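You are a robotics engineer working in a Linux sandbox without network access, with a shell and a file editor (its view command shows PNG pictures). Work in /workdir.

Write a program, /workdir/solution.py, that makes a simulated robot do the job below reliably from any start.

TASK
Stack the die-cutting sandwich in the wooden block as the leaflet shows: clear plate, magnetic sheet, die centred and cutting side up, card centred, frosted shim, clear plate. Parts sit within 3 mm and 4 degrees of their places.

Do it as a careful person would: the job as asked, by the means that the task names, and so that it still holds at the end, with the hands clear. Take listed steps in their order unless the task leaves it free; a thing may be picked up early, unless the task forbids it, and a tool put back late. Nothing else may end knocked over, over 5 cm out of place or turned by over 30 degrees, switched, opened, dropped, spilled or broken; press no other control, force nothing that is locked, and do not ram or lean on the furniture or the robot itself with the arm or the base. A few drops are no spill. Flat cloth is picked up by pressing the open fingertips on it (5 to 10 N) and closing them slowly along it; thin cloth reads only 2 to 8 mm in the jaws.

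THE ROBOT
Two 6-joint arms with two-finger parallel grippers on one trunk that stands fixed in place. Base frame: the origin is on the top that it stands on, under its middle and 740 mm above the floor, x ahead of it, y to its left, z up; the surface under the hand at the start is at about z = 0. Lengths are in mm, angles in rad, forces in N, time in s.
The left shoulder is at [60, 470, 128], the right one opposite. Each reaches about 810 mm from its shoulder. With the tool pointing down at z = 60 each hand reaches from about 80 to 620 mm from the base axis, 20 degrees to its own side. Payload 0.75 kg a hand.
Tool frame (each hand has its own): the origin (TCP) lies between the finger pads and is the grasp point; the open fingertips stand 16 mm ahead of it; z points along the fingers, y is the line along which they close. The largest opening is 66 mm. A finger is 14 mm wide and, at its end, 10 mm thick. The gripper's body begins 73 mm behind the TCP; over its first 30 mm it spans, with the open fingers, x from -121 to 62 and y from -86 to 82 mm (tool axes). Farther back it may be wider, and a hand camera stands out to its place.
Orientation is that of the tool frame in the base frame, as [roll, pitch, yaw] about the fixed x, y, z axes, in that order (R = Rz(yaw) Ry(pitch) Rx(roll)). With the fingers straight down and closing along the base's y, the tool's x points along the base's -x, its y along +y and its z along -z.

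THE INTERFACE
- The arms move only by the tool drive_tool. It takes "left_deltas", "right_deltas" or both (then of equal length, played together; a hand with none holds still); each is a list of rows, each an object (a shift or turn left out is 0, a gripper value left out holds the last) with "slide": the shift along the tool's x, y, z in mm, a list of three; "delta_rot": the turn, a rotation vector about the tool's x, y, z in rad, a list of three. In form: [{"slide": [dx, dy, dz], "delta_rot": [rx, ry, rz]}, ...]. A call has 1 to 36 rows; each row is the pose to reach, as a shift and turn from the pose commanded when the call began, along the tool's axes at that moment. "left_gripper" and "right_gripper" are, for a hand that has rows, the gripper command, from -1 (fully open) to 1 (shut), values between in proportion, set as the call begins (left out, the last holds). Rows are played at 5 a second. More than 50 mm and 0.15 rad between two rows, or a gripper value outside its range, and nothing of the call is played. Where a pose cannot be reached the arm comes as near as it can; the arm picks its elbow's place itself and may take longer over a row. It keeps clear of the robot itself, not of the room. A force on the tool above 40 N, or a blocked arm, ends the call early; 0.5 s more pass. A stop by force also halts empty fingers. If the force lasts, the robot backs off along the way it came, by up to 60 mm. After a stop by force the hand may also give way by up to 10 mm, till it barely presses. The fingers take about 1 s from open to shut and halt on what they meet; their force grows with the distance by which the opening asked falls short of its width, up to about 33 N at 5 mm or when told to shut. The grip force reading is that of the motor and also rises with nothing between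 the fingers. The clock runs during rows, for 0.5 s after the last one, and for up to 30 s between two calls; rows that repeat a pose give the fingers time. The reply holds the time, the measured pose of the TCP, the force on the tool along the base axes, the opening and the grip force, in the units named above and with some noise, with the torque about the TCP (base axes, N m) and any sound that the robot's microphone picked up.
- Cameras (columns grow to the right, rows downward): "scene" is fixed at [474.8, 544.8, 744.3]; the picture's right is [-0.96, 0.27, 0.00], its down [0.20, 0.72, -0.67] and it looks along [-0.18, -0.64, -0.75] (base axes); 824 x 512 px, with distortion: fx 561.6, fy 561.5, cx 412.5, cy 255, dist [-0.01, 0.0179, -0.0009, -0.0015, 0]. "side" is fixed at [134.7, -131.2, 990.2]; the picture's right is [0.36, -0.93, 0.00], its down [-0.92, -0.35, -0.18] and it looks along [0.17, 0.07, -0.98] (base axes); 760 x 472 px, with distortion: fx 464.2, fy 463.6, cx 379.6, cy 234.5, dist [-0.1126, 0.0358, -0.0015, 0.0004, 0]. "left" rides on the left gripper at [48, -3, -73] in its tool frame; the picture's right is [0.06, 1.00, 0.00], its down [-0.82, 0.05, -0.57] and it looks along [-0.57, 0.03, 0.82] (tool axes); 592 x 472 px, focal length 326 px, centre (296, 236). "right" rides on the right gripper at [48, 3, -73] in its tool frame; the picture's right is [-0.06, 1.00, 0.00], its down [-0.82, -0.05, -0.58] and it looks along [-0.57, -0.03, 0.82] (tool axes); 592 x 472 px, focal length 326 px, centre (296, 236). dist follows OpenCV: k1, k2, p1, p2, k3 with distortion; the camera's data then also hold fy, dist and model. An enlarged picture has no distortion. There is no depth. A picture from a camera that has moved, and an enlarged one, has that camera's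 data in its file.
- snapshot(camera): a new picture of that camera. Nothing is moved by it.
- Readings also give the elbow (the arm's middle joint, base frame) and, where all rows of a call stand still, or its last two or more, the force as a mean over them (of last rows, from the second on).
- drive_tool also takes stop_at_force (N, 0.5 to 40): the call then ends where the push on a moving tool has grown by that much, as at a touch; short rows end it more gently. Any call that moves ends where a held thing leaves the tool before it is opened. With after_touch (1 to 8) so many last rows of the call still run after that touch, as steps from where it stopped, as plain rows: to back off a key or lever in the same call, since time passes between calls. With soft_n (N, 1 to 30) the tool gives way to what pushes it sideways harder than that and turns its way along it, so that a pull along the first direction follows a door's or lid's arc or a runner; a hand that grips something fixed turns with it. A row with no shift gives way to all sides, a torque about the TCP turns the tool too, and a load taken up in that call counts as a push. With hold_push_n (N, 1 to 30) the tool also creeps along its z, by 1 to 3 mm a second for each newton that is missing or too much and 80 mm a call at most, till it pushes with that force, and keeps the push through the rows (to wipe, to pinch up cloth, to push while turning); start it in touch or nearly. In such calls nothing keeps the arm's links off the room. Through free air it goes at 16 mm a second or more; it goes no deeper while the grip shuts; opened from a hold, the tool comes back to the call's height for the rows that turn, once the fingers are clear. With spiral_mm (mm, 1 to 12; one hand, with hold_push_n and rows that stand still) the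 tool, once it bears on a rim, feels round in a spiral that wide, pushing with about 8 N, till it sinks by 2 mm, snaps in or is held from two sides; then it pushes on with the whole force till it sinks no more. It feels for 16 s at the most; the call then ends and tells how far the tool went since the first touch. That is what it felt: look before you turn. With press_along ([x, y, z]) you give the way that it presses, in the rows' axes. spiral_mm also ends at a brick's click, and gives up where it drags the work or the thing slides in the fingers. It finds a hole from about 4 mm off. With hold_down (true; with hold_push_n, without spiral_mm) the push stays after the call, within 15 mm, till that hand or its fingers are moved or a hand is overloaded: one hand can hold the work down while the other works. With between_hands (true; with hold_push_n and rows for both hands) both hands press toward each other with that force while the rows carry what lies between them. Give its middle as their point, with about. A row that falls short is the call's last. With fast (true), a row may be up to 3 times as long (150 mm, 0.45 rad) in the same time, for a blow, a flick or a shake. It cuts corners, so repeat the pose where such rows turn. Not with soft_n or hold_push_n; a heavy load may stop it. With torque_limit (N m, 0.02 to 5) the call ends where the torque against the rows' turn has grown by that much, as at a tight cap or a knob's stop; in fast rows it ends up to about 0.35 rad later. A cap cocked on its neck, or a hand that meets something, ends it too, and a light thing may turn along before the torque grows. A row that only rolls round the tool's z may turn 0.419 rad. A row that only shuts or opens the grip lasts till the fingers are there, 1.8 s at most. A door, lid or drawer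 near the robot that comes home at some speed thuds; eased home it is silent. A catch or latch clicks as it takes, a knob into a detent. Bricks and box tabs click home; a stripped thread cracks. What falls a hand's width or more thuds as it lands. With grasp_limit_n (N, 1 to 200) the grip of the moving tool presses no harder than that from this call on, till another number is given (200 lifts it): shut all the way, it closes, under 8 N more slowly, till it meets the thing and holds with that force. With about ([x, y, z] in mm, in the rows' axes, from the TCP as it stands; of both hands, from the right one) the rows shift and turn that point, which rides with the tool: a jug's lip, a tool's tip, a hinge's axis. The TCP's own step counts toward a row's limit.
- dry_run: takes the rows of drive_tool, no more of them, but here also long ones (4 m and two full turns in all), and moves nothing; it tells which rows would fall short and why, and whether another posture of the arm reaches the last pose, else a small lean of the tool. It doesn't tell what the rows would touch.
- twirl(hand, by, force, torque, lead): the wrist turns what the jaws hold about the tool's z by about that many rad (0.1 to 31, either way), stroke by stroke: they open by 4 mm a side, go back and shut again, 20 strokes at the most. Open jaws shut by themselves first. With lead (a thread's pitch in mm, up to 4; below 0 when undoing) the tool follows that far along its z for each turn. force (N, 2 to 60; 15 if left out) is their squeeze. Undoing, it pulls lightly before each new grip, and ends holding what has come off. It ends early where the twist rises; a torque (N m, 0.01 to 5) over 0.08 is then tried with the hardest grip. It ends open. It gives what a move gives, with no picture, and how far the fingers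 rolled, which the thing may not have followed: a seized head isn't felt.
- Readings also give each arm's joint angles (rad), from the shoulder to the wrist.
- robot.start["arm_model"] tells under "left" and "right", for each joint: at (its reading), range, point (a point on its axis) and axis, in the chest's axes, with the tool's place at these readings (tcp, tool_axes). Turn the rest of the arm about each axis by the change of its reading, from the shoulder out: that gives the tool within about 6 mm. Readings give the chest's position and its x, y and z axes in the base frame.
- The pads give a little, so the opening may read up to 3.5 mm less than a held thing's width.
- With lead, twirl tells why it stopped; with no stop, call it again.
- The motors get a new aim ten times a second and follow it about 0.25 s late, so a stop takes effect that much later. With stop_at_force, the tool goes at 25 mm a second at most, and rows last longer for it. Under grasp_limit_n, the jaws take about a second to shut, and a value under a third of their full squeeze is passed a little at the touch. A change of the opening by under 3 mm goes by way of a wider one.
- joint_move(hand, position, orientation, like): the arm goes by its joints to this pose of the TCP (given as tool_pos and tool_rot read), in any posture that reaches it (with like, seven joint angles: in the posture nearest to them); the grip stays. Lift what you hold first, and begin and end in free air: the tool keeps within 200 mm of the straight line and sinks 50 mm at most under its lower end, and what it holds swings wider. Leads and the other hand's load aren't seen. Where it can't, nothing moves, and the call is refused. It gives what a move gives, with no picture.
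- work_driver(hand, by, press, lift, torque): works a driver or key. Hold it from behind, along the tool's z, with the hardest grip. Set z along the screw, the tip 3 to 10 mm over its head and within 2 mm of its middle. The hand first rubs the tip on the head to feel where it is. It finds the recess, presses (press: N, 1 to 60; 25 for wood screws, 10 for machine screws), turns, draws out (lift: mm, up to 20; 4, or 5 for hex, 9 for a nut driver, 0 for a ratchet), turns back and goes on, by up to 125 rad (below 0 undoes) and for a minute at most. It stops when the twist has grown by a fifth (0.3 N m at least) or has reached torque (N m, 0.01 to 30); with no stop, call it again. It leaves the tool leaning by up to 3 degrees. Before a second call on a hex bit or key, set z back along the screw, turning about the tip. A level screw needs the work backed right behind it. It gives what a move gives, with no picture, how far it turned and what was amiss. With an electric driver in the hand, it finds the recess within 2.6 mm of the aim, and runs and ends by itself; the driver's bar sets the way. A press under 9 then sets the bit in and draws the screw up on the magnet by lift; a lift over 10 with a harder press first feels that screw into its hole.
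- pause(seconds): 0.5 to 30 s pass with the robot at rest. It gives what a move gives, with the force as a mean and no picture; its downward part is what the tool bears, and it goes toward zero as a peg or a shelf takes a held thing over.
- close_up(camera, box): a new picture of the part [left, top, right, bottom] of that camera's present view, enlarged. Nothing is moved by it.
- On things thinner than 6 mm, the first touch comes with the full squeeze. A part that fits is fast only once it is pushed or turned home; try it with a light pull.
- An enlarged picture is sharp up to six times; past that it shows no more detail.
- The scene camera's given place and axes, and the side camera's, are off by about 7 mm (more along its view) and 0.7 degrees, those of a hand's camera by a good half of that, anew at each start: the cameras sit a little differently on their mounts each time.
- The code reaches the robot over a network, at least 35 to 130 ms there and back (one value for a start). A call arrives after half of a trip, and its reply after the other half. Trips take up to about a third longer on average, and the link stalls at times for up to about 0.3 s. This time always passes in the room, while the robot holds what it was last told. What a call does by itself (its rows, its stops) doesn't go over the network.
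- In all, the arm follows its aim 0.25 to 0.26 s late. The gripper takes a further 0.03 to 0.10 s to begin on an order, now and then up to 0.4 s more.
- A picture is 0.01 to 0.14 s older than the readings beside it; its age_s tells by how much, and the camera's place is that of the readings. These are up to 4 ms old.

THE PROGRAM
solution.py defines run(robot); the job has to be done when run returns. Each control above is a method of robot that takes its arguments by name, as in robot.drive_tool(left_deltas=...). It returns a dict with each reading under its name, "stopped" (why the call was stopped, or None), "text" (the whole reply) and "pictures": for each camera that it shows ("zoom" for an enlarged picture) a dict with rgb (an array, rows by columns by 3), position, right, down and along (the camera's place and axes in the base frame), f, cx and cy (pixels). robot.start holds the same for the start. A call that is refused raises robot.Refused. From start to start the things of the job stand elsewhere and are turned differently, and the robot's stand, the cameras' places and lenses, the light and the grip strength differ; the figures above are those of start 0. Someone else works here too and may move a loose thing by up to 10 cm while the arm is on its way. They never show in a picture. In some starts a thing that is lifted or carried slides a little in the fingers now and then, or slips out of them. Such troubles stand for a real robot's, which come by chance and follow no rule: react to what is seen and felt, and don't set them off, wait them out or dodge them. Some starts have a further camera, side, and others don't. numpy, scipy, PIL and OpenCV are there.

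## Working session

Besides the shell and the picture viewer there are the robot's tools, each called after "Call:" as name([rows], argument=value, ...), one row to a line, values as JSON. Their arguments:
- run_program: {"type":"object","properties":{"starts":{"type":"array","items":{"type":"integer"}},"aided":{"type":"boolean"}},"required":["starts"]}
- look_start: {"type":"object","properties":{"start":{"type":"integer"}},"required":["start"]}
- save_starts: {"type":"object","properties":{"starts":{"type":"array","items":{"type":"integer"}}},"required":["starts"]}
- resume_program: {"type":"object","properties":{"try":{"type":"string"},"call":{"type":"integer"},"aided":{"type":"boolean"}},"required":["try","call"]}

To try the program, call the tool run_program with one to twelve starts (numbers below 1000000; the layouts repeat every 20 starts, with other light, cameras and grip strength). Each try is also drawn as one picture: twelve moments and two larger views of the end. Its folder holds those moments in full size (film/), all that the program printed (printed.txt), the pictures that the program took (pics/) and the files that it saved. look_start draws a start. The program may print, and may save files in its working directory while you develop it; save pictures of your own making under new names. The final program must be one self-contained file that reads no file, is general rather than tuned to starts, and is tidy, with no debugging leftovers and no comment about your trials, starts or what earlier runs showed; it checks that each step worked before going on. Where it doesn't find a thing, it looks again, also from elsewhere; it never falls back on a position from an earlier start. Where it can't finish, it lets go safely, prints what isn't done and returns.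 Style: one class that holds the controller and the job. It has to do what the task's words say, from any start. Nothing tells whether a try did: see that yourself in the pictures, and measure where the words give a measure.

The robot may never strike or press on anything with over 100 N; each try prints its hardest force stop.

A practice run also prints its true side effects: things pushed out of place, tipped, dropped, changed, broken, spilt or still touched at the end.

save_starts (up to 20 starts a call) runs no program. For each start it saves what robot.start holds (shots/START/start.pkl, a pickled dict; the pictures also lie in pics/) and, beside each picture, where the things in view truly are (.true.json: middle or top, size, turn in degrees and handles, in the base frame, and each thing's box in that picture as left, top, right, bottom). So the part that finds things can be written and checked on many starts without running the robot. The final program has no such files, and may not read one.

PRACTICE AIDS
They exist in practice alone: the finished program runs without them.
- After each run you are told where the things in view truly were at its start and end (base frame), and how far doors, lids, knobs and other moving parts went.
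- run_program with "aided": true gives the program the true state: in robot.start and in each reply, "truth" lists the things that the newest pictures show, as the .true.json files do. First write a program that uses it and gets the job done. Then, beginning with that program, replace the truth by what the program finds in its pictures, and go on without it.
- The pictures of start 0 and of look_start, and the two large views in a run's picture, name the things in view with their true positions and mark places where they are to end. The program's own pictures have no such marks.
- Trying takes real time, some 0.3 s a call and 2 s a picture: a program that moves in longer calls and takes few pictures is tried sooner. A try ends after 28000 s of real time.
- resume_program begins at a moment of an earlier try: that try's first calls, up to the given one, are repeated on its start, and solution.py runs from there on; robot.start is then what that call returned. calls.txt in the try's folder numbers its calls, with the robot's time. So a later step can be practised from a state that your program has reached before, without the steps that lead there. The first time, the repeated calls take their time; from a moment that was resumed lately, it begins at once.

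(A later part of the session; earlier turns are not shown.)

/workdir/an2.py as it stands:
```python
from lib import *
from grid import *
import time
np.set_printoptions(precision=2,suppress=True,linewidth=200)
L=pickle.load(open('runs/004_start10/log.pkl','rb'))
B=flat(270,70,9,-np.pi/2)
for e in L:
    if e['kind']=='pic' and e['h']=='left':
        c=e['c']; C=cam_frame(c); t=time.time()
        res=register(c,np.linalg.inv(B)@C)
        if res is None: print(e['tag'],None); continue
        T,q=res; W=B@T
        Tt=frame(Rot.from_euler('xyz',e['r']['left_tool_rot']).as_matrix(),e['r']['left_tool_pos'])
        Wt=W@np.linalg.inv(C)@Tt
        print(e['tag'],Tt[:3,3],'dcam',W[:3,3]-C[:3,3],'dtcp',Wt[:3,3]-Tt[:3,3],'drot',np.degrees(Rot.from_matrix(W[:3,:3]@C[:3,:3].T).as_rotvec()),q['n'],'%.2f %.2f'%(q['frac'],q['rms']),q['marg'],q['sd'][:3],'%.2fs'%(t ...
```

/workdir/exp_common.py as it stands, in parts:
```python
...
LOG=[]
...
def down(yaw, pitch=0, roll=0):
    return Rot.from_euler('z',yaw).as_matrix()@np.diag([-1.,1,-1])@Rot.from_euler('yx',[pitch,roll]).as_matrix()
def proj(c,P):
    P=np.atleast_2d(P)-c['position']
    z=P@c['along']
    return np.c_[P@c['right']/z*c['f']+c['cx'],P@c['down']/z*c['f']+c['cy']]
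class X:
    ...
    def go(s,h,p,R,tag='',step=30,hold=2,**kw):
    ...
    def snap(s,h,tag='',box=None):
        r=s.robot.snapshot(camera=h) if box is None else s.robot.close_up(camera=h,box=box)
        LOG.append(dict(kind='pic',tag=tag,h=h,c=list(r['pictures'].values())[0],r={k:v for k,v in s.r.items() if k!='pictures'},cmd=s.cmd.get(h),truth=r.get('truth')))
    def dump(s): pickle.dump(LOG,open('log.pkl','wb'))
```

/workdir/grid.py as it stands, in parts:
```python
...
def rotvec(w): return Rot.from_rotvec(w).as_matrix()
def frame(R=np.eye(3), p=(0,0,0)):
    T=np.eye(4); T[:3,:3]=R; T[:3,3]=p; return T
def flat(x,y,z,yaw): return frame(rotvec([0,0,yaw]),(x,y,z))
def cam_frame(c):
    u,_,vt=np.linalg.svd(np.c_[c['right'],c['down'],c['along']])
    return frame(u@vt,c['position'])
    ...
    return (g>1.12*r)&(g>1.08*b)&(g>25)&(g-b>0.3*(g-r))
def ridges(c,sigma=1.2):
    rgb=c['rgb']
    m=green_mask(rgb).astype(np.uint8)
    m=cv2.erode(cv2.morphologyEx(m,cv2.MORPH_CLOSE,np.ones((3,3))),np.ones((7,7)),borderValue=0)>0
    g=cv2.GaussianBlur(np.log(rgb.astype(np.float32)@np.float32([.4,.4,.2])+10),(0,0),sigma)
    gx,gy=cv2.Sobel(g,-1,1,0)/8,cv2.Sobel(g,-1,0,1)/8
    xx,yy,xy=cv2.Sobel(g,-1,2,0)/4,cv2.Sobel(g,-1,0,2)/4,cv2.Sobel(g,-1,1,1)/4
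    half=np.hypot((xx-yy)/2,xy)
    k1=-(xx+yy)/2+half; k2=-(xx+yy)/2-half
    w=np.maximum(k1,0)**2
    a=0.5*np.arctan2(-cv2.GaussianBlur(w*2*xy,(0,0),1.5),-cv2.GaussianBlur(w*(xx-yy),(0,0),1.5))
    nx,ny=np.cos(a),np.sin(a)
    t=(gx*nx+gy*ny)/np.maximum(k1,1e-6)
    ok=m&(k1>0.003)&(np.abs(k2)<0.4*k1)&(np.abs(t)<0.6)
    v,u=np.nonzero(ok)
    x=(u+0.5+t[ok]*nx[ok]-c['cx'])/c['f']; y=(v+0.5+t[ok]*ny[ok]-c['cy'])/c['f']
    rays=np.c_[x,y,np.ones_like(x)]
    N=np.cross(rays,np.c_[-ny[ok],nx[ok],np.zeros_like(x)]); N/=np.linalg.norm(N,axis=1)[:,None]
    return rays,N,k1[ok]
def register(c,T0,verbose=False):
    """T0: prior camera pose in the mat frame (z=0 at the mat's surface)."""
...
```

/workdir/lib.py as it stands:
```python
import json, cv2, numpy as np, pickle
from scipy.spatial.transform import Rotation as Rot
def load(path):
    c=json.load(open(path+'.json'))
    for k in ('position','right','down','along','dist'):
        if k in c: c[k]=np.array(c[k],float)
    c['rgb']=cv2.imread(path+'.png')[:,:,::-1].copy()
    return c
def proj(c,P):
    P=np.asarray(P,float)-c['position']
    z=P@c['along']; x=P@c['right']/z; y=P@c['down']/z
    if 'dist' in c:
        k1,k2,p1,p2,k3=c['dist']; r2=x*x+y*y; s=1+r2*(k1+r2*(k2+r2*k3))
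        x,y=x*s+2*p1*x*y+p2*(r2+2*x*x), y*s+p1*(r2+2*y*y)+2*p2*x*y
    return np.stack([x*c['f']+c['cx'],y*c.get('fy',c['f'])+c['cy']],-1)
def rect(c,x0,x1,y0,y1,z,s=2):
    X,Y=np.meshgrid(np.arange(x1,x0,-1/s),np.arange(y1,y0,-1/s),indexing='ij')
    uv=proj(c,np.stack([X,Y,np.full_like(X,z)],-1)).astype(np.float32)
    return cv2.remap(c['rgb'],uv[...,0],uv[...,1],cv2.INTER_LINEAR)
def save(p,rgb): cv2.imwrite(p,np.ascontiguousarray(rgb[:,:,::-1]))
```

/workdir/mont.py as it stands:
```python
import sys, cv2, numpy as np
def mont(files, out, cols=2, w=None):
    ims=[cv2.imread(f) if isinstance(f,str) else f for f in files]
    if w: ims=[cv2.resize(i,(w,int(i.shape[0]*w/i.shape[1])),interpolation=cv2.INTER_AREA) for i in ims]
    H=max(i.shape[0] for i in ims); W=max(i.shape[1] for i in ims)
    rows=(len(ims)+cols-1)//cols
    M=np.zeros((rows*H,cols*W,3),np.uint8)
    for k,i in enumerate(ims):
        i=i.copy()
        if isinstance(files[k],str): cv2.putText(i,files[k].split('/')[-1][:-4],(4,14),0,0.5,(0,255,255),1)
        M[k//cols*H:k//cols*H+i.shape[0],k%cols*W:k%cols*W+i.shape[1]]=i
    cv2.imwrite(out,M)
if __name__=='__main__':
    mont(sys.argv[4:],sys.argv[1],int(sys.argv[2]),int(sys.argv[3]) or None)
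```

View /workdir/tmp/a.png

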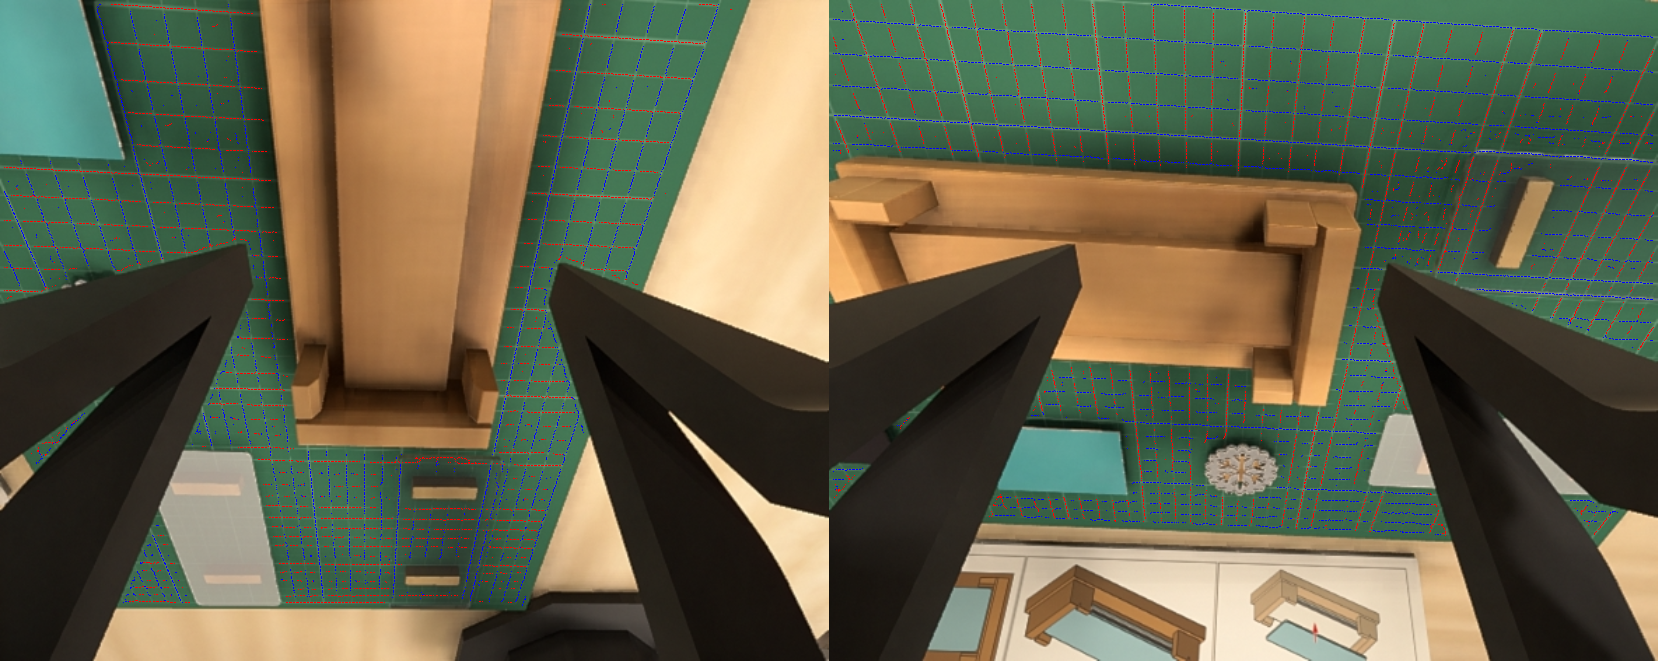

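```bash
cd /workdir; python3 - <<'EOF'
s=open('grid.py').read()
s=s.replace('''    g=cv2.GaussianBlur(np.log(rgb.astype(np.float32)@np.float32([.4,.4,.2])+10),(0,0),sigma)
    gx,gy=cv2.Sobel(g,-1,1,0)/8,cv2.Sobel(g,-1,0,1)/8
    xx,yy,xy=cv2.Sobel(g,-1,2,0)/4,cv2.Sobel(g,-1,0,2)/4,cv2.Sobel(g,-1,1,1)/4
''','''    g=np.log(rgb.astype(np.float32)@np.float32([.4,.4,.2])+10)
    x=np.arange(-6,7.); g0=np.exp(-x*x/2/sigma**2); g0/=g0.sum(); g1=x*g0/sigma**2; g2=(x*x-(x*x)@g0)*g0/sigma**4
    gx,gy,xx,yy,xy=[cv2.sepFilter2D(g,-1,a,b) for a,b in ((g1,g0),(g0,g1),(g2,g0),(g0,g2),(g1,g1))]
''').replace('sigma=1.2','sigma=1.3')
open('grid.py','w').write(s)
EOF
python3 an2.py
```

```text
block [227.3  69.5 105.3] dcam [-1.21  0.26  0.98] dtcp [-3.34 -2.04 -0.37] drot [-1.79  1.86 -0.33] 6717 0.94 0.26 [2.08 1.69] [0.03 0.07 0.03] 0.24s
block [224.8  73.1 151.8] dcam [-1.37 -0.14  0.88] dtcp [-3.37 -2.4  -0.53] drot [-1.82  2.01 -0.64] 6184 0.95 0.26 [2.94 1.86] [0.05 0.1  0.05] 0.18s
block [224.5 118.2  98.8] dcam [-1.57 -0.12  0.83] dtcp [-3.65 -2.47 -0.59] drot [-1.85  1.74 -0.17] 6713 0.96 0.29 [2.16 1.67] [0.03 0.07 0.02] 0.19s
block [226.4  31.1 102.2] dcam [-1.04  0.22  1.3 ] dtcp [-3.09 -2.   -0.04] drot [-1.76  1.91 -0.46] 6088 0.94 0.28 [2.18 1.73] [0.03 0.07 0.03] 0.18s
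block [225.1  69.   96.7] dcam [ 3.98  3.85 -1.2 ] dtcp [ 1.38  2.99 -0.72] drot [-0.66  1.81 -0.33] 6398 0.95 0.27 [2.81 1.72] [0.03 0.07 0.02] 0.18s
block [226.4  23.9  99.8] dcam [ 4.51  4.06 -0.64] dtcp [ 1.65  3.26 -0.19] drot [-0.62  1.9  -0.53] 6246 0.95 0.24 [1.9  1.64] [0.03 0.07 0.03] 0.18s
block [186.8 120.  118.8] dcam [-1.44  4.52  1.51] dtcp [-4.54  2.88 -0.52] drot [-1.1   2.43 -0.28] 8800 0.93 0.27 [2.   1.21] [0.05 0.04 0.02] 0.26s
block [186.1  23.7 121.9] dcam [-0.3   4.96  1.78] dtcp [-3.62  3.16 -0.4 ] drot [-1.02  2.6  -0.59] 8754 0.93 0.25 [2.61 1.16] [0.04 0.04 0.02] 0.26s
block [225.4 109.4  90.4] dcam [0.46 0.57 2.62] dtcp [-0.8  -2.28  2.18] drot [-1.9   0.78  0.36] 7247 0.92 0.25 [1.14 1.27] [0.04 0.05 0.02] 0.22s
open [259.8 275.9  70.9] dcam [-2.05 -0.54  0.68] dtcp [-3.68 -3.38 -1.  ] drot [-2.19  1.14  0.2 ] 6318 0.80 0.27 [2.23 1.27] [0.05 0.04 0.03] 0.16s
openzoom [259.8 275.9  70.9] dcam [-12.29  -0.9    0.7 ] dtcp [-13.79  -3.64  -0.93] drot [-2.11  1.06  0.17] 6665 0.62 0.34 [0.56 0.02] [0.03 0.04 0.03] 0.27s
g-0.7 [259.6 276.3  71.1] dcam [-2.06 -0.48  0.65] dtcp [-3.69 -3.35 -1.05] drot [-2.21  1.14  0.2 ] 6328 0.80 0.27 [2.17 1.32] [0.05 0.04 0.03] 0.18s
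g-0.3 [259.6 276.4  70.9] dcam [-2.1  -0.49  0.71] dtcp [-3.73 -3.37 -1.  ] drot [-2.22  1.14  0.2 ] 6159 0.80 0.27 [2.06 1.23] [0.05 0.03 0.03] 0.15s
g1.0 [259.5 276.7  70.8] dcam [-2.15 -0.24  0.8 ] dtcp [-3.73 -3.31 -1.02] drot [-2.36  1.1   0.2 ] 5177 0.77 0.24 [1.75 1.17] [0.06 0.03 0.03] 0.13s
shutzoom None
step0 [228.7  71.   89.7] dcam [-1.15  0.04  0.82] dtcp [-3.28 -2.28 -0.56] drot [-1.81  1.8  -0.24] 6686 0.95 0.27 [2.05 1.57] [0.03 0.06 0.02] 0.14s
step0 [234.7  71.2  89.8] dcam [-1.2   0.2   0.87] dtcp [-3.31 -2.11 -0.51] drot [-1.81  1.81 -0.26] 6755 0.95 0.28 [2.06 1.66] [0.03 0.06 0.02] 0.13s
step0 [233.9  70.7  89.8] dcam [-1.18  0.07  1.08] dtcp [-3.27 -2.25 -0.31] drot [-1.82  1.8  -0.25] 6805 0.95 0.27 [2.37 1.52] [0.02 0.05 0.02] 0.14s
step0 [228.1  69.1  89. ] dcam [-1.23  0.07  0.93] dtcp [-3.34 -2.22 -0.44] drot [-1.8   1.81 -0.25] 6667 0.96 0.27 [2.34 1.69] [0.03 0.06 0.02] 0.16s
step0 [218.4  70.   85.3] dcam [-1.25  0.    0.98] dtcp [-3.42 -2.22 -0.36] drot [-1.75  1.83 -0.21] 6337 0.94 0.26 [2.39 1.63] [0.02 0.06 0.02] 0.17s
step0 [222.8  72.4  86. ] dcam [-1.22  0.11  0.91] dtcp [-3.36 -2.12 -0.46] drot [-1.76  1.82 -0.22] 6415 0.95 0.27 [2.38 1.58] [0.03 0.06 0.02] 0.16s
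step1 [224.6  73.9  86.3] dcam [-1.25  0.07  0.94] dtcp [-3.36 -2.2  -0.43] drot [-1.79  1.79 -0.21] 6555 0.95 0.27 [2.16 1.72] [0.02 0.06 0.02] 0.14s
step1 [224.2  80.   85.9] dcam [-1.42  0.05  1.01] dtcp [-3.54 -2.22 -0.37] drot [-1.79  1.8  -0.2 ] 6497 0.95 0.27 [2.03 1.54] [0.03 0.06 0.02] 0.14s
step1 [224.4  79.1  87.5] dcam [-1.35  0.22  1.03] dtcp [-3.48 -2.05 -0.34] drot [-1.78  1.8  -0.22] 6459 0.95 0.27 [2.14 1.62] [0.03 0.06 0.02] 0.13s
step1 [226.3  73.2  89.7] dcam [-1.24  0.18  1.08] dtcp [-3.36 -2.12 -0.3 ] drot [-1.8   1.81 -0.24] 6558 0.95 0.27 [2.09 1.53] [0.03 0.06 0.02] 0.14s
step1 [226.3  62.6  91.7] dcam [-1.37  0.18  1.26] dtcp [-3.47 -2.05 -0.07] drot [-1.76  1.83 -0.28] 6541 0.95 0.26 [2.25 1.65] [0.02 0.06 0.02] 0.16s
step1 [224.4  67.5  86.3] dcam [-1.24  0.16  1.12] dtcp [-3.37 -2.08 -0.24] drot [-1.77  1.83 -0.25] 6429 0.95 0.27 [1.9 1.6] [0.03 0.06 0.02] 0.14s
step2 [224.3  69.7  89.8] dcam [-1.13  0.26  0.92] dtcp [-3.28 -1.99 -0.46] drot [-1.78  1.84 -0.24] 6404 0.95 0.26 [2.52 1.64] [0.03 0.06 0.02] 0.12s
step2 [223.4  72.4  92.6] dcam [-1.28  0.19  1.08] dtcp [-3.42 -2.03 -0.3 ] drot [-1.77  1.87 -0.27] 6492 0.95 0.27 [2.27 1.65] [0.03 0.06 0.02] 0.16s
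step2 [224.8  69.2  93.4] dcam [-1.22  0.09  1.01] dtcp [-3.32 -2.17 -0.36] drot [-1.78  1.82 -0.27] 6593 0.95 0.26 [2.09 1.64] [0.03 0.06 0.02] 0.14s
step2 [225.6  67.5  92.1] dcam [-1.07  0.28  0.96] dtcp [-3.2  -1.98 -0.38] drot [-1.77  1.82 -0.27] 6663 0.95 0.26 [2.26 1.6 ] [0.03 0.06 0.02] 0.14s
step2 [225.7  68.1  85.4] dcam [-1.16  0.16  1.02] dtcp [-3.27 -2.11 -0.32] drot [-1.76  1.78 -0.24] 6728 0.95 0.27 [2.15 1.64] [0.02 0.05 0.02] 0.16s
step2 [224.1  71.9  85.4] dcam [-1.25  0.28  1.18] dtcp [-3.36 -1.99 -0.21] drot [-1.8   1.81 -0.23] 6581 0.95 0.26 [1.64 1.62] [0.02 0.06 0.02] 0.18s
```

```bash
cd /workdir; cat > an4.py <<'EOF'
from lib import *
from grid import *
from mont import mont
L=pickle.load(open('runs/004_start10/log.pkl','rb'))
B=flat(270,70,9,-np.pi/2)
K=flat(225,70,9,-np.pi/2)
pics=[e for e in L if e['kind']=='pic']
def box(x0,x1,y0,y1,z0,z1):
    V=np.array([[x,y,z] for x in (x0,x1) for y in (y0,y1) for z in (z0,z1)],float)
    return [(V[i],V[j]) for i in range(8) for j in range(i) if bin(i^j).count('1')==1]
E=box(-95,95,-42,42,0,12)+box(-76,76,-22,22,12,24)
for s in (1,-1):
    E+=box(s*78,s*92,-38,38,12,43)
    for t in (1,-1): E+=box(s*60,s*78,t*30,t*38,12,43)
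out=[]
for e,bx in ((pics[0],(180,200,380,340)),(pics[6],(260,100,420,310)),(pics[8],(0,0,592,472)),(pics[7],(100,100,300,310))):
    c=e['c']; T,q=register(c,np.linalg.inv(B)@cam_frame(c))
    M=np.linalg.inv(B@T)@K
    S=min(820/(bx[2]-bx[0]),700/(bx[3]-bx[1]))
    im=cv2.resize(c['rgb'][bx[1]:bx[3],bx[0]:bx[2]],None,fx=S,fy=S,interpolation=cv2.INTER_CUBIC)
    for a,b in E:
        P=np.array([a,b])@M[:3,:3].T+M[:3,3]
        uv=((P[:,:2]/P[:,2:]*c['f']+[c['cx'],c['cy']]-bx[:2])*S-0.5)*16
        cv2.line(im,tuple(uv[0].astype(int)),tuple(uv[1].astype(int)),(0,0,255),1,cv2.LINE_AA,4)
    out.append(im[:,:,::-1])
mont(out,'tmp/a.png',2)
EOF
python3 an4.py
```

```text
(no output)
```

View /workdir/tmp/a.png

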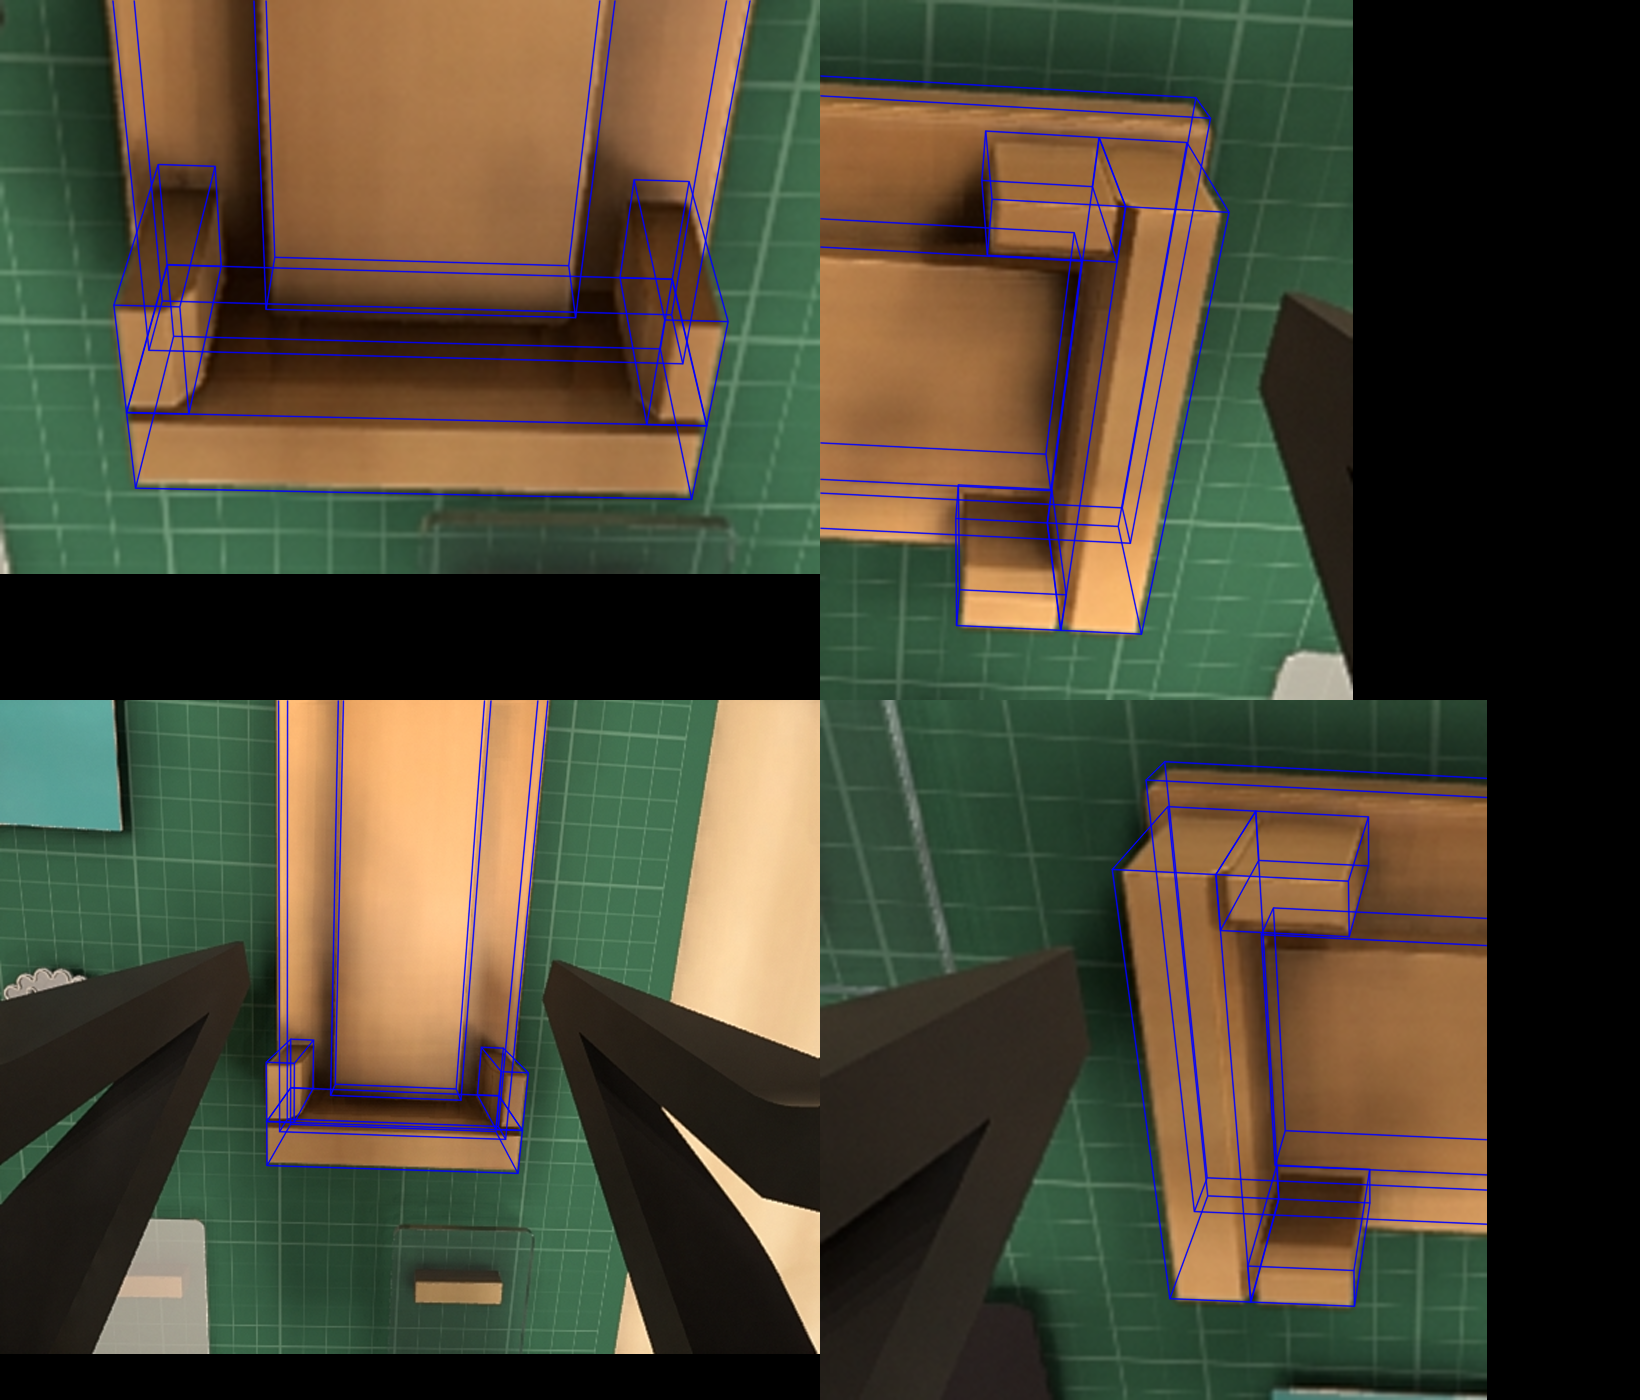

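```bash
cd /workdir; cat exp_common.py > solution.py; cat >> solution.py <<'EOF'
def run(robot):
    x=X(robot)
    x.go('right',[250,-420,60],down(0))
    for g in (-1,-0.5,0,0.5):
        x.go('right',[250,-420,60],down(0),hold=5,right_gripper=g); x.snap('right','fr')
    x.go('right',[250,-420,250],down(0),right_gripper=-1)
    Y=np.pi/2
    def zoom(P,w=130):
        x.snap('left','block'); c=LOG[-1]['c']; u,v=proj(c,P)[0]
        u=np.clip(u,w/2,592-w/2); v=np.clip(v,w*.4,472-w*.4)
        x.snap('left','blockzoom',[int(u-w/2),int(v-w*.4),int(u+w/2),int(v+w*.4)])
    for p,yaw,pitch,P in [((225,120,100),Y,0,(225,145,40)),((225,170,90),Y,0,(225,145,40)),((200,140,100),0,0,(225,145,40)),((135,140,60),0,0,(205,145,35)),((225,-10,90),-Y,0,(225,-5,40)),((225,200,50),-Y,0,(225,150,35)),((140,-10,70),0,0,(215,-5,35))]:
        x.go('left',np.array(x.cmd['left'][0])*[1,1,0]+[0,0,120],x.cmd['left'][1])
        x.go('left',(p[0],p[1],120),down(yaw,pitch))
        x.go('left',p,down(yaw,pitch)); zoom(P,200)
    x.go('left',(140,-10,150),down(0))
    x.go('left',(345,130,120),down(Y))
    x.go('left',(345,130,50),down(Y)); zoom((345,130,19),150)
    x.go('left',(345,175,60),down(Y)); zoom((345,130,19),150)
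    x.go('left',(345,175,120),down(Y))
    x.go('left',[350,480,120],down(Y))
    for g in (-1,-0.5,0,0.5):
        x.go('left',[350,480,60],down(Y),hold=5,left_gripper=g); x.snap('left','fl')
    x.dump()
EOF
```

```text
(no output)
```

Call:
run_program(starts=[18], aided=true)

```text
start 18: the program ran to its end; ended at 77 s after 63 calls; force stops 0; side effects: none; picture: runs/005_start18/film.png
truly, at the start (base frame, mm): lay-up block middle [225.0, 70.0, 31.0], turned -90.0 degrees; narrow cutting plate middle [195.0, 280.0, 19.0], turned -90.0 degrees; narrow magnetic sheet middle [325.0, -140.0, 18.0], turned -90.0 degrees; snowflake die middle [345.0, 130.0, 18.0], turned -90.0 degrees; card panel middle [345.0, 25.0, 18.0], turned -90.0 degrees; narrow frosted shim middle [325.0, 280.0, 18.0], turned -90.0 degrees; narrow cutting plate middle [195.0, -140.0, 19.0], turned -90.0 degrees; green project board middle [270.0, 70.0, 9.0], turned -90.0 degrees; sandwich leaflet middle [541.0, 96.0, 133.0], turned -91.0 degrees
truly, at the end (base frame, mm): lay-up block middle [225.0, 70.0, 31.0], turned -90.0 degrees; narrow cutting plate middle [195.0, 280.0, 19.0], turned -90.0 degrees; narrow magnetic sheet middle [325.0, -140.0, 18.0], turned -90.0 degrees; snowflake die middle [345.0, 130.0, 18.0], turned -90.0 degrees; card panel middle [345.0, 25.0, 18.0], turned -90.0 degrees; narrow frosted shim middle [325.0, 280.0, 18.0], turned -90.0 degrees; narrow cutting plate middle [195.0, -140.0, 19.0], turned -90.0 degrees; black project board middle [335.0, 400.0, -225.0], turned -90.0 degrees; green project board middle [270.0, 70.0, 9.0], turned -90.0 degrees; sandwich leaflet middle [541.0, 96.0, 133.0], turned -91.0 degrees
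```

```bash
cd /workdir; cat > an5.py <<'EOF'
from lib import *
from grid import *
from mont import mont
np.set_printoptions(precision=2,suppress=True,linewidth=200)
L=pickle.load(open('runs/005_start18/log.pkl','rb'))
B=flat(270,70,9,-np.pi/2)
K=flat(225,70,9,-np.pi/2)
pics=[e for e in L if e['kind']=='pic' and e['tag'].startswith('block')]
V=[]
for a,b in zip(pics[::2],pics[1::2]):
    T,q=register(a['c'],np.linalg.inv(B)@cam_frame(a['c'])); print((B@T)[:3,3]-a['c']['position'],q['frac'],q['marg'])
    V.append((b['c'],np.linalg.inv(K)@B@T,a['c']))
pickle.dump(V,open('tmp/views.pkl','wb'))
mont([v[0]['rgb'][:,:,::-1] for v in V],'tmp/a.png',3)
EOF
python3 an5.py
```

```text
[-5.32 -6.19  2.41] 0.9229733369243199 [2.24 1.72]
[-5.44 -5.9   2.63] 0.883437717466945 [1.8  1.85]
[-5.99  5.03  2.11] 0.8701050620821394 [2.26 1.56]
[-6.03  5.17  2.13] 0.8949471881244647 [2.04 1.18]
[4.43 5.5  3.2 ] 0.9066942048353784 [2.24 1.82]
[5.09 5.82 3.61] 0.7729868646487721 [2.08 1.19]
[-6.47  5.18  2.03] 0.8727561362803761 [2.73 1.29]
[-5.73 -6.09  2.12] 0.8902640264026402 [1.68 1.32]
[-5.61 -6.02  1.91] 0.8655137103197178 [1.46 1.58]
```

View /workdir/tmp/a.png

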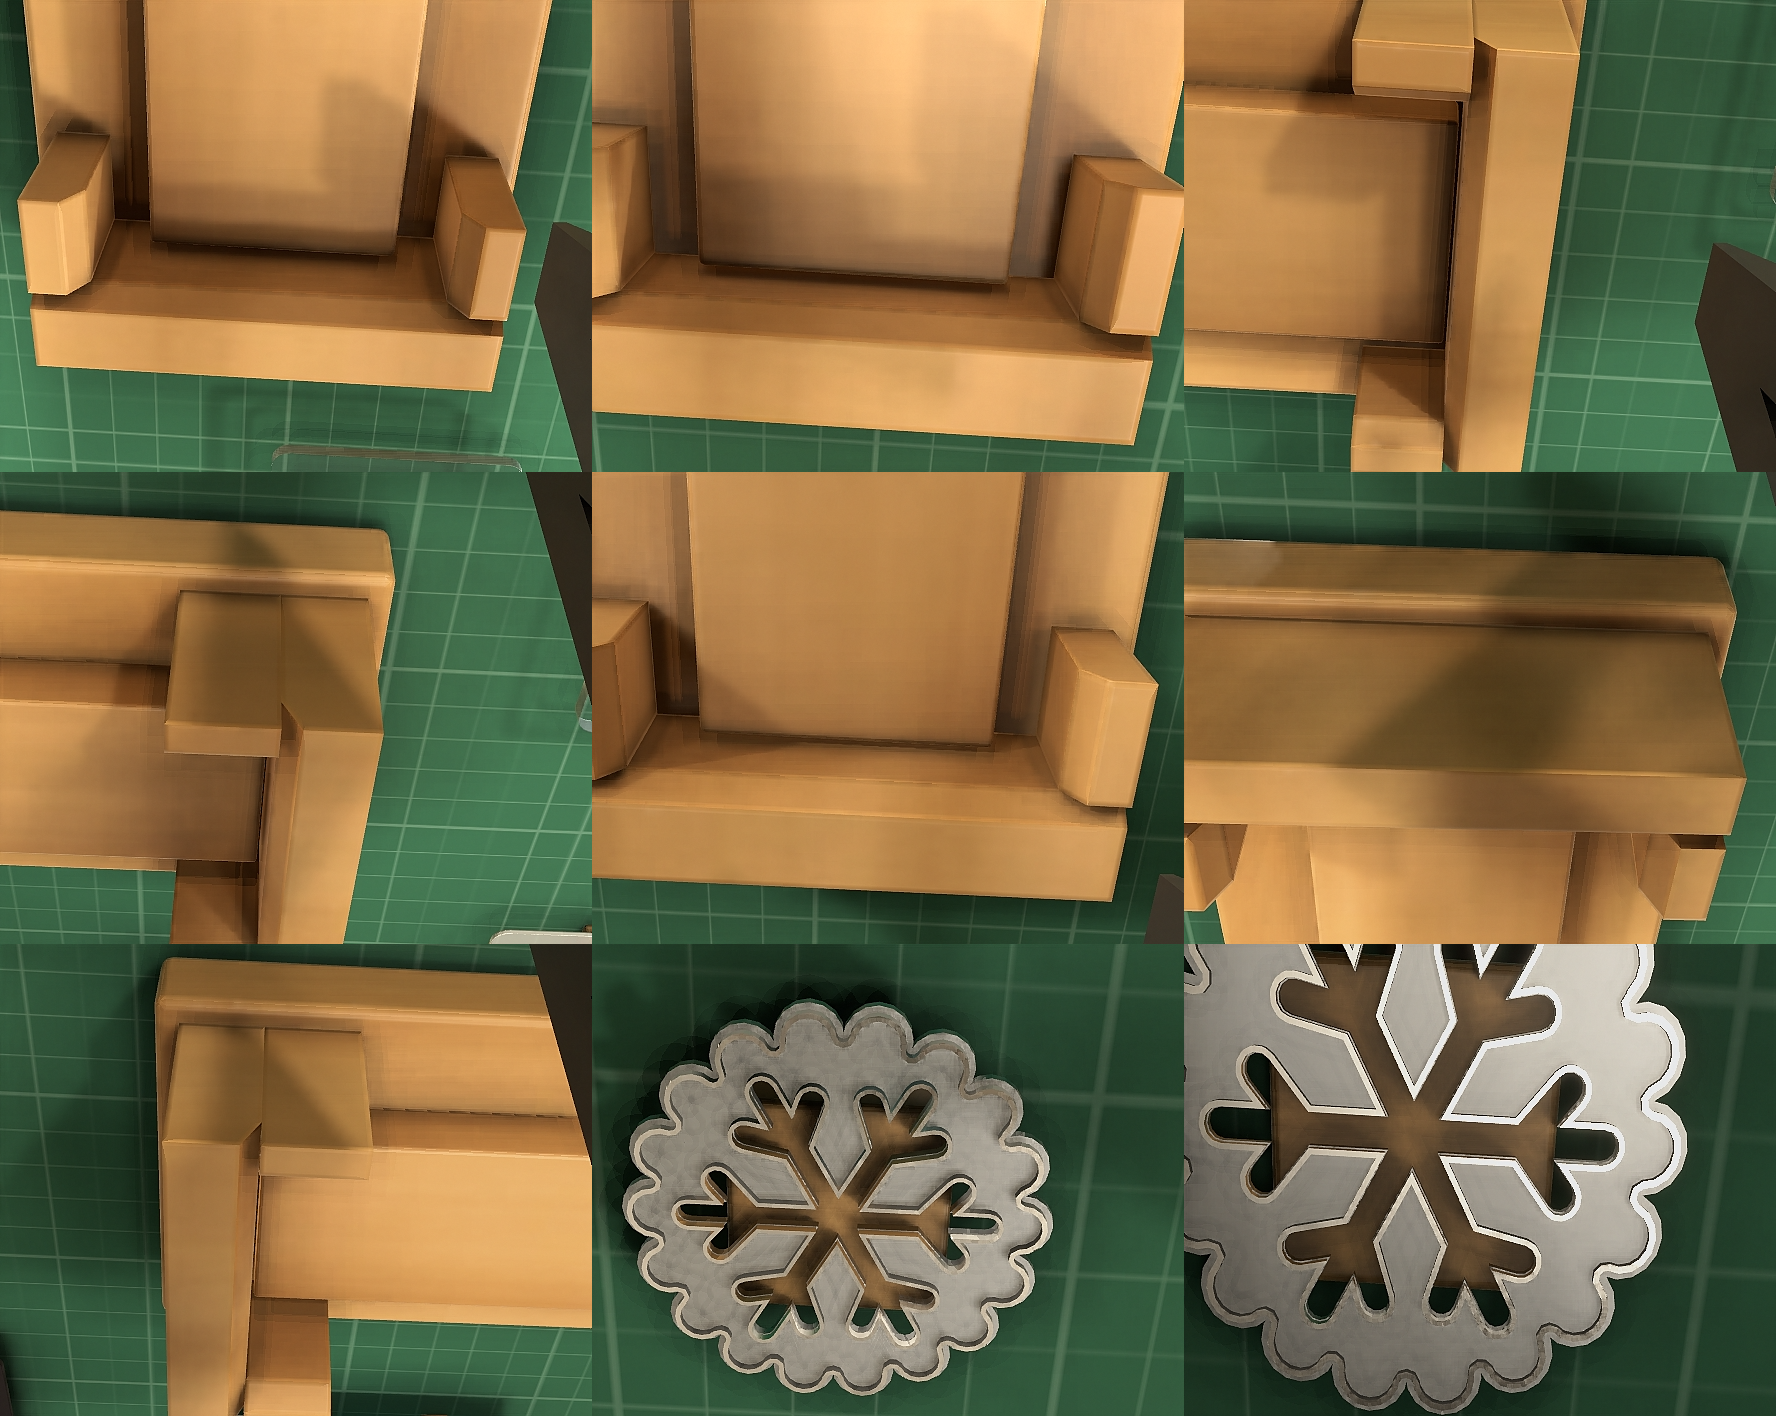

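```bash
cd /workdir; cat > an6.py <<'EOF'
from lib import *
from grid import *
np.set_printoptions(precision=2,suppress=True,linewidth=200)
V=pickle.load(open('tmp/views.pkl','rb'))
def tri(name,*obs):
    A=np.zeros((3,3)); b=np.zeros(3); rs=[]
    for (u,v) in obs:
        k=(u//592)+3*(v//472); c,T,_=V[k]
        d=T[:3,:3]@[(u%592+.5-c['cx'])/c['f'],(v%472+.5-c['cy'])/c['f'],1]; d/=np.linalg.norm(d)
        M=np.eye(3)-np.outer(d,d); A+=M; b+=M@T[:3,3]; rs.append((M,T[:3,3]))
    P=np.linalg.solve(A,b); print(name,P,'res',np.array([np.linalg.norm(M@(P-o)) for M,o in rs]))
tri('guide top outer near',(525,230),(1352,40),(164,724))
tri('guide top inner near',(487,229),(1136,190),(1352,90),(164,752))
tri('guide top inner far',(471,318),(1111,332),(279,756))
tri('guide top outer far',(508,320),(1158,335),(1472,48),(281,728))
tri('guide chamfer bottom near',(461,212),(1103,181))
tri('guide base inner near',(449,156),(1075,155))
tri('guide base outer near',(498,158),(1140,159),(179,590))
tri('wall top outer',(491,391),(1134,445),(1579,54),(382,735))
tri('wall top inner',(503,337),(1153,347),(1496,49),(301,730))
tri('wall chamfer bottom',(1474,37),(283,704))
tri('bed corner r',(395,254),(1006,284),(1456,124))
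tri('bed corner l',(152,240),(700,264),(1441,341),(257,861))
EOF
python3 an6.py
cat > an7.py <<'EOF'
from lib import *
from grid import *
from mont import mont
L=pickle.load(open('runs/005_start18/log.pkl','rb'))
pics=[e for e in L if e['kind']=='pic' and e['tag'] in('fl','fr')]
print([e['r'][e['h']+'_finger_gap'] for e in pics])
mont([np.clip((e['c']['rgb'][:,:,::-1]/255.)**0.6*255,0,255).astype(np.uint8) for e in pics],'tmp/a.png',4,440)
EOF
python3 an7.py
```

```text
guide top outer near [-60.93 -37.48  42.88] res [0.02 0.04 0.03]
guide top inner near [-60.99 -31.43  43.15] res [0.32 0.13 0.45 0.29]
guide top inner far [-76.88 -31.89  42.96] res [0.1  0.09 0.11]
guide top outer far [-76.77 -37.67  42.98] res [0.17 0.1  0.18 0.13]
guide chamfer bottom near [-61.12 -28.62  37.71] res [0.04 0.04]
guide base inner near [-60.97 -28.99  16.43] res [0.17 0.17]
guide base outer near [-60.88 -37.65  16.24] res [0.04 0.06 0.06]
wall top outer [-90.74 -37.63  43.23] res [0.1  0.08 0.1  0.08]
wall top inner [-79.42 -37.52  42.94] res [0.53 1.09 0.4  0.21]
wall chamfer bottom [-77.08 -37.69  38.66] res [0.1 0.1]
bed corner r [-75.67 -20.68  26.02] res [0.39 0.22 0.2 ]
bed corner l [-75.96  20.89  25.46] res [0.2  0.05 0.21 0.36]
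[66.0, 49.9, 33.0, 16.9, 65.7, 49.7, 33.3, 17.1]
```

View /workdir/tmp/a.png

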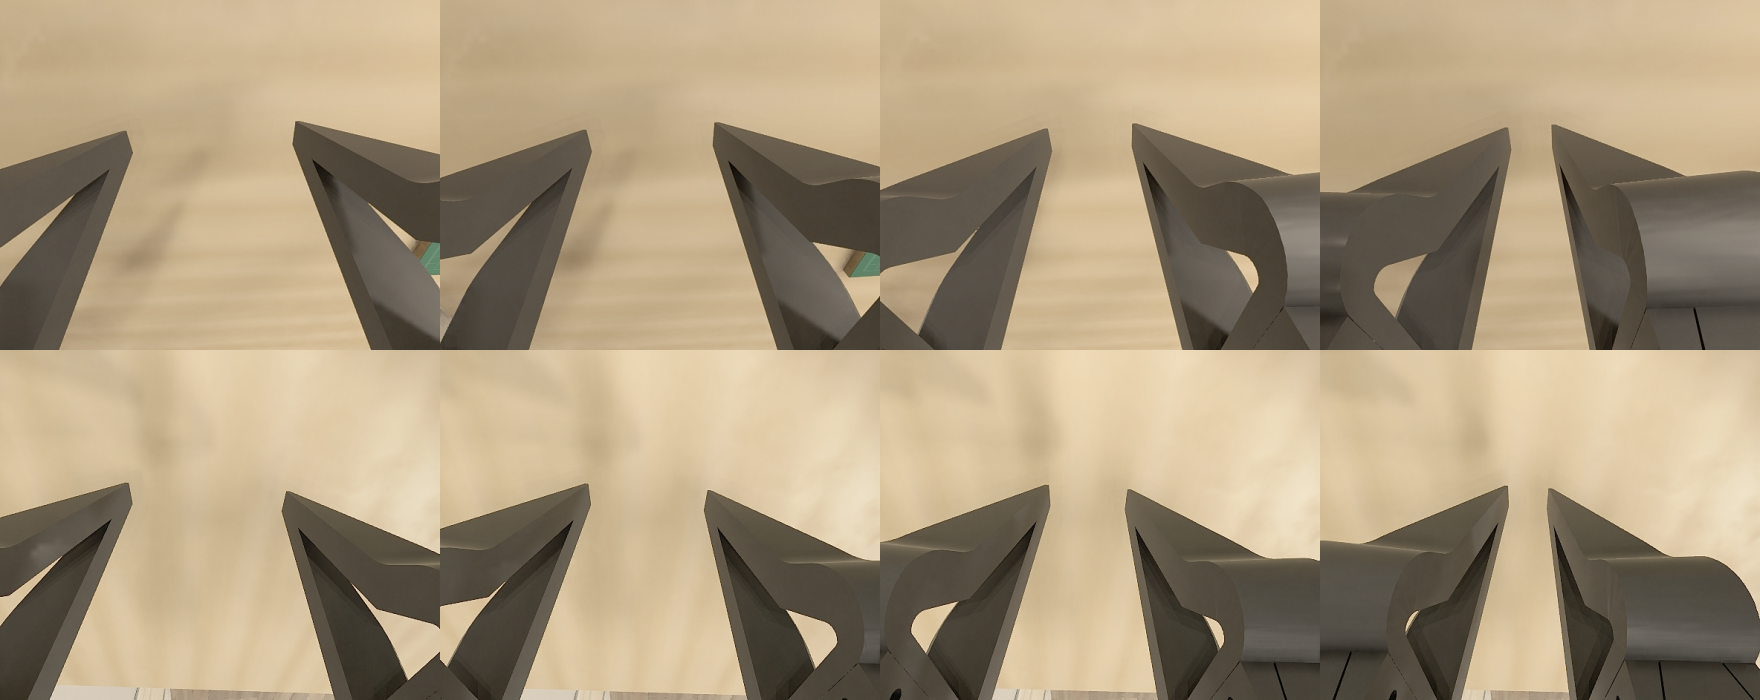

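```bash
cd /workdir; cat > an8.py <<'EOF'
from lib import *
from grid import *
from scipy.optimize import least_squares
from scipy.ndimage import map_coordinates
np.set_printoptions(precision=2,suppress=True,linewidth=200)
def tool(r,h): return frame(Rot.from_euler('xyz',r[h+'_tool_rot']).as_matrix(),r[h+'_tool_pos'])
L=pickle.load(open('runs/005_start18/log.pkl','rb'))
pics=[e for e in L if e['kind']=='pic' and e['tag'] in('fl','fr')]
obs=[]
for e in pics:
    c=e['c']; X=np.linalg.inv(tool(e['r'],e['h']))@cam_frame(c)
    g=cv2.GaussianBlur(c['rgb'].astype(np.float32).mean(2),(0,0),0.7)
    S=4; G=cv2.resize(g,None,fx=S,fy=S,interpolation=cv2.INTER_CUBIC)
    thr=(np.percentile(g[100:150],50)+np.percentile(g[g<80],50))/2
    cs,_=cv2.findContours((G<thr).astype(np.uint8),cv2.RETR_EXTERNAL,cv2.CHAIN_APPROX_NONE)
    P=(np.vstack([q[:,0] for q in cs if len(q)>800])+.5)/S
    for s in (-1,1):
        Q=P[(P[:,0]-296)*s>0]; top=Q[np.argmin(Q[:,1])]
        near=Q[np.linalg.norm(Q-top,axis=1)<60]; inner=near[np.argmin(near[:,0]*s+ -0.0*near[:,1])]
        obs.append((e['h'],s,e['r'][e['h']+'_finger_gap'],X,Q[(np.linalg.norm(Q-top,axis=1)<150)][::6],c))
    print(e['h'],X[:3,3],X[:3,:3].T.ravel())
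pickle.dump(obs,open('tmp/fobs.pkl','wb'))
def model(m):
    # A inner-front tip, B inner-back tip, A2 outer-front tip, C along outer-front edge, D along inner-back edge
    xa,xb,y0,t,z=m[:5]
    return np.array([[m[5],m[6],z-40],[xa,y0+t,z],[xa,y0,z],[xb,y0,z],[m[7],m[8],z-60]])
def segd(P,a,b):
    d=b-a; t=np.clip((P-a)@d/(d@d),0,1); e=P-a-t[:,None]*d
    return np.linalg.norm(e,axis=1)*np.sign(e@[d[1],-d[0]])
def res(x):
    M=model(x[:9]); out=[]
    for h,s,gap,X,Q,c in obs:
        d=x[9:15] if h=='left' else x[15:21]
        Xc=frame(rotvec(d[3:])@X[:3,:3],X[:3,3]+d[:3])
        P=(M+[0,gap/2,0])*[1,s,1]; P=(P-Xc[:3,3])@Xc[:3,:3]; uv=P[:,:2]/P[:,2:]*c['f']+[c['cx'],c['cy']]
        D=np.array([segd(Q,uv[i],uv[i+1]) for i in range(4)]); out.append(D[np.abs(D).argmin(0),np.arange(len(Q))])
    for d in (x[9:15],x[15:21]): out+= [d[:3]/2.5,d[3:]/0.005]
    out.append([(x[4]-16)*10,(x[0]+x[1])*5])
    return np.concatenate(out)
x0=np.r_[5,-5,-0.5,1,16,15,15,-20,0,np.zeros(12)]
r=least_squares(res,x0,loss='soft_l1',f_scale=3,x_scale=np.r_[np.ones(9),[1,1,1,.01,.01,.01]*2])
r=least_squares(res,r.x,loss='cauchy',f_scale=0.5,x_scale=np.r_[np.ones(9),[1,1,1,.01,.01,.01]*2])
print(model(r.x[:9])); print(r.x[9:12],np.degrees(r.x[12:15]),r.x[15:18],np.degrees(r.x[18:]))
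print(np.percentile(np.abs(r.fun),[50,75,90,95]))
EOF
python3 an8.py
```

```text
right [ 48.15   3.28 -73.76] [-0.06  1.   -0.   -0.82 -0.05 -0.58 -0.57 -0.03  0.82]
right [ 48.15   3.36 -73.76] [-0.06  1.   -0.   -0.82 -0.05 -0.58 -0.57 -0.03  0.82]
right [ 47.95   3.31 -73.57] [-0.06  1.   -0.   -0.82 -0.05 -0.57 -0.57 -0.03  0.82]
right [ 47.99   3.42 -73.46] [-0.06  1.   -0.   -0.82 -0.05 -0.58 -0.57 -0.03  0.82]
left [ 47.7   -3.54 -72.68] [ 0.06  1.    0.   -0.82  0.05 -0.58 -0.58  0.03  0.82]
left [ 48.04  -3.78 -72.7 ] [ 0.06  1.    0.   -0.82  0.05 -0.58 -0.58  0.03  0.82]
left [ 47.8   -3.75 -73.19] [ 0.06  1.    0.   -0.82  0.05 -0.58 -0.57  0.03  0.82]
left [ 47.8   -3.77 -73.19] [ 0.06  1.    0.   -0.82  0.05 -0.58 -0.57  0.03  0.82]
[[ 15.39  20.4  -24.  ]
 [  5.07   1.25  16.  ]
 [  5.07  -0.25  16.  ]
 [ -5.07  -0.25  16.  ]
 [-22.69   5.99 -44.  ]]
[7.76 6.85 1.78] [ 0.3  -3.72  0.55] [-0.24  3.43  5.2 ] [ 0.42 -3.33  0.  ]
[0.29 0.61 1.14 1.91]
```

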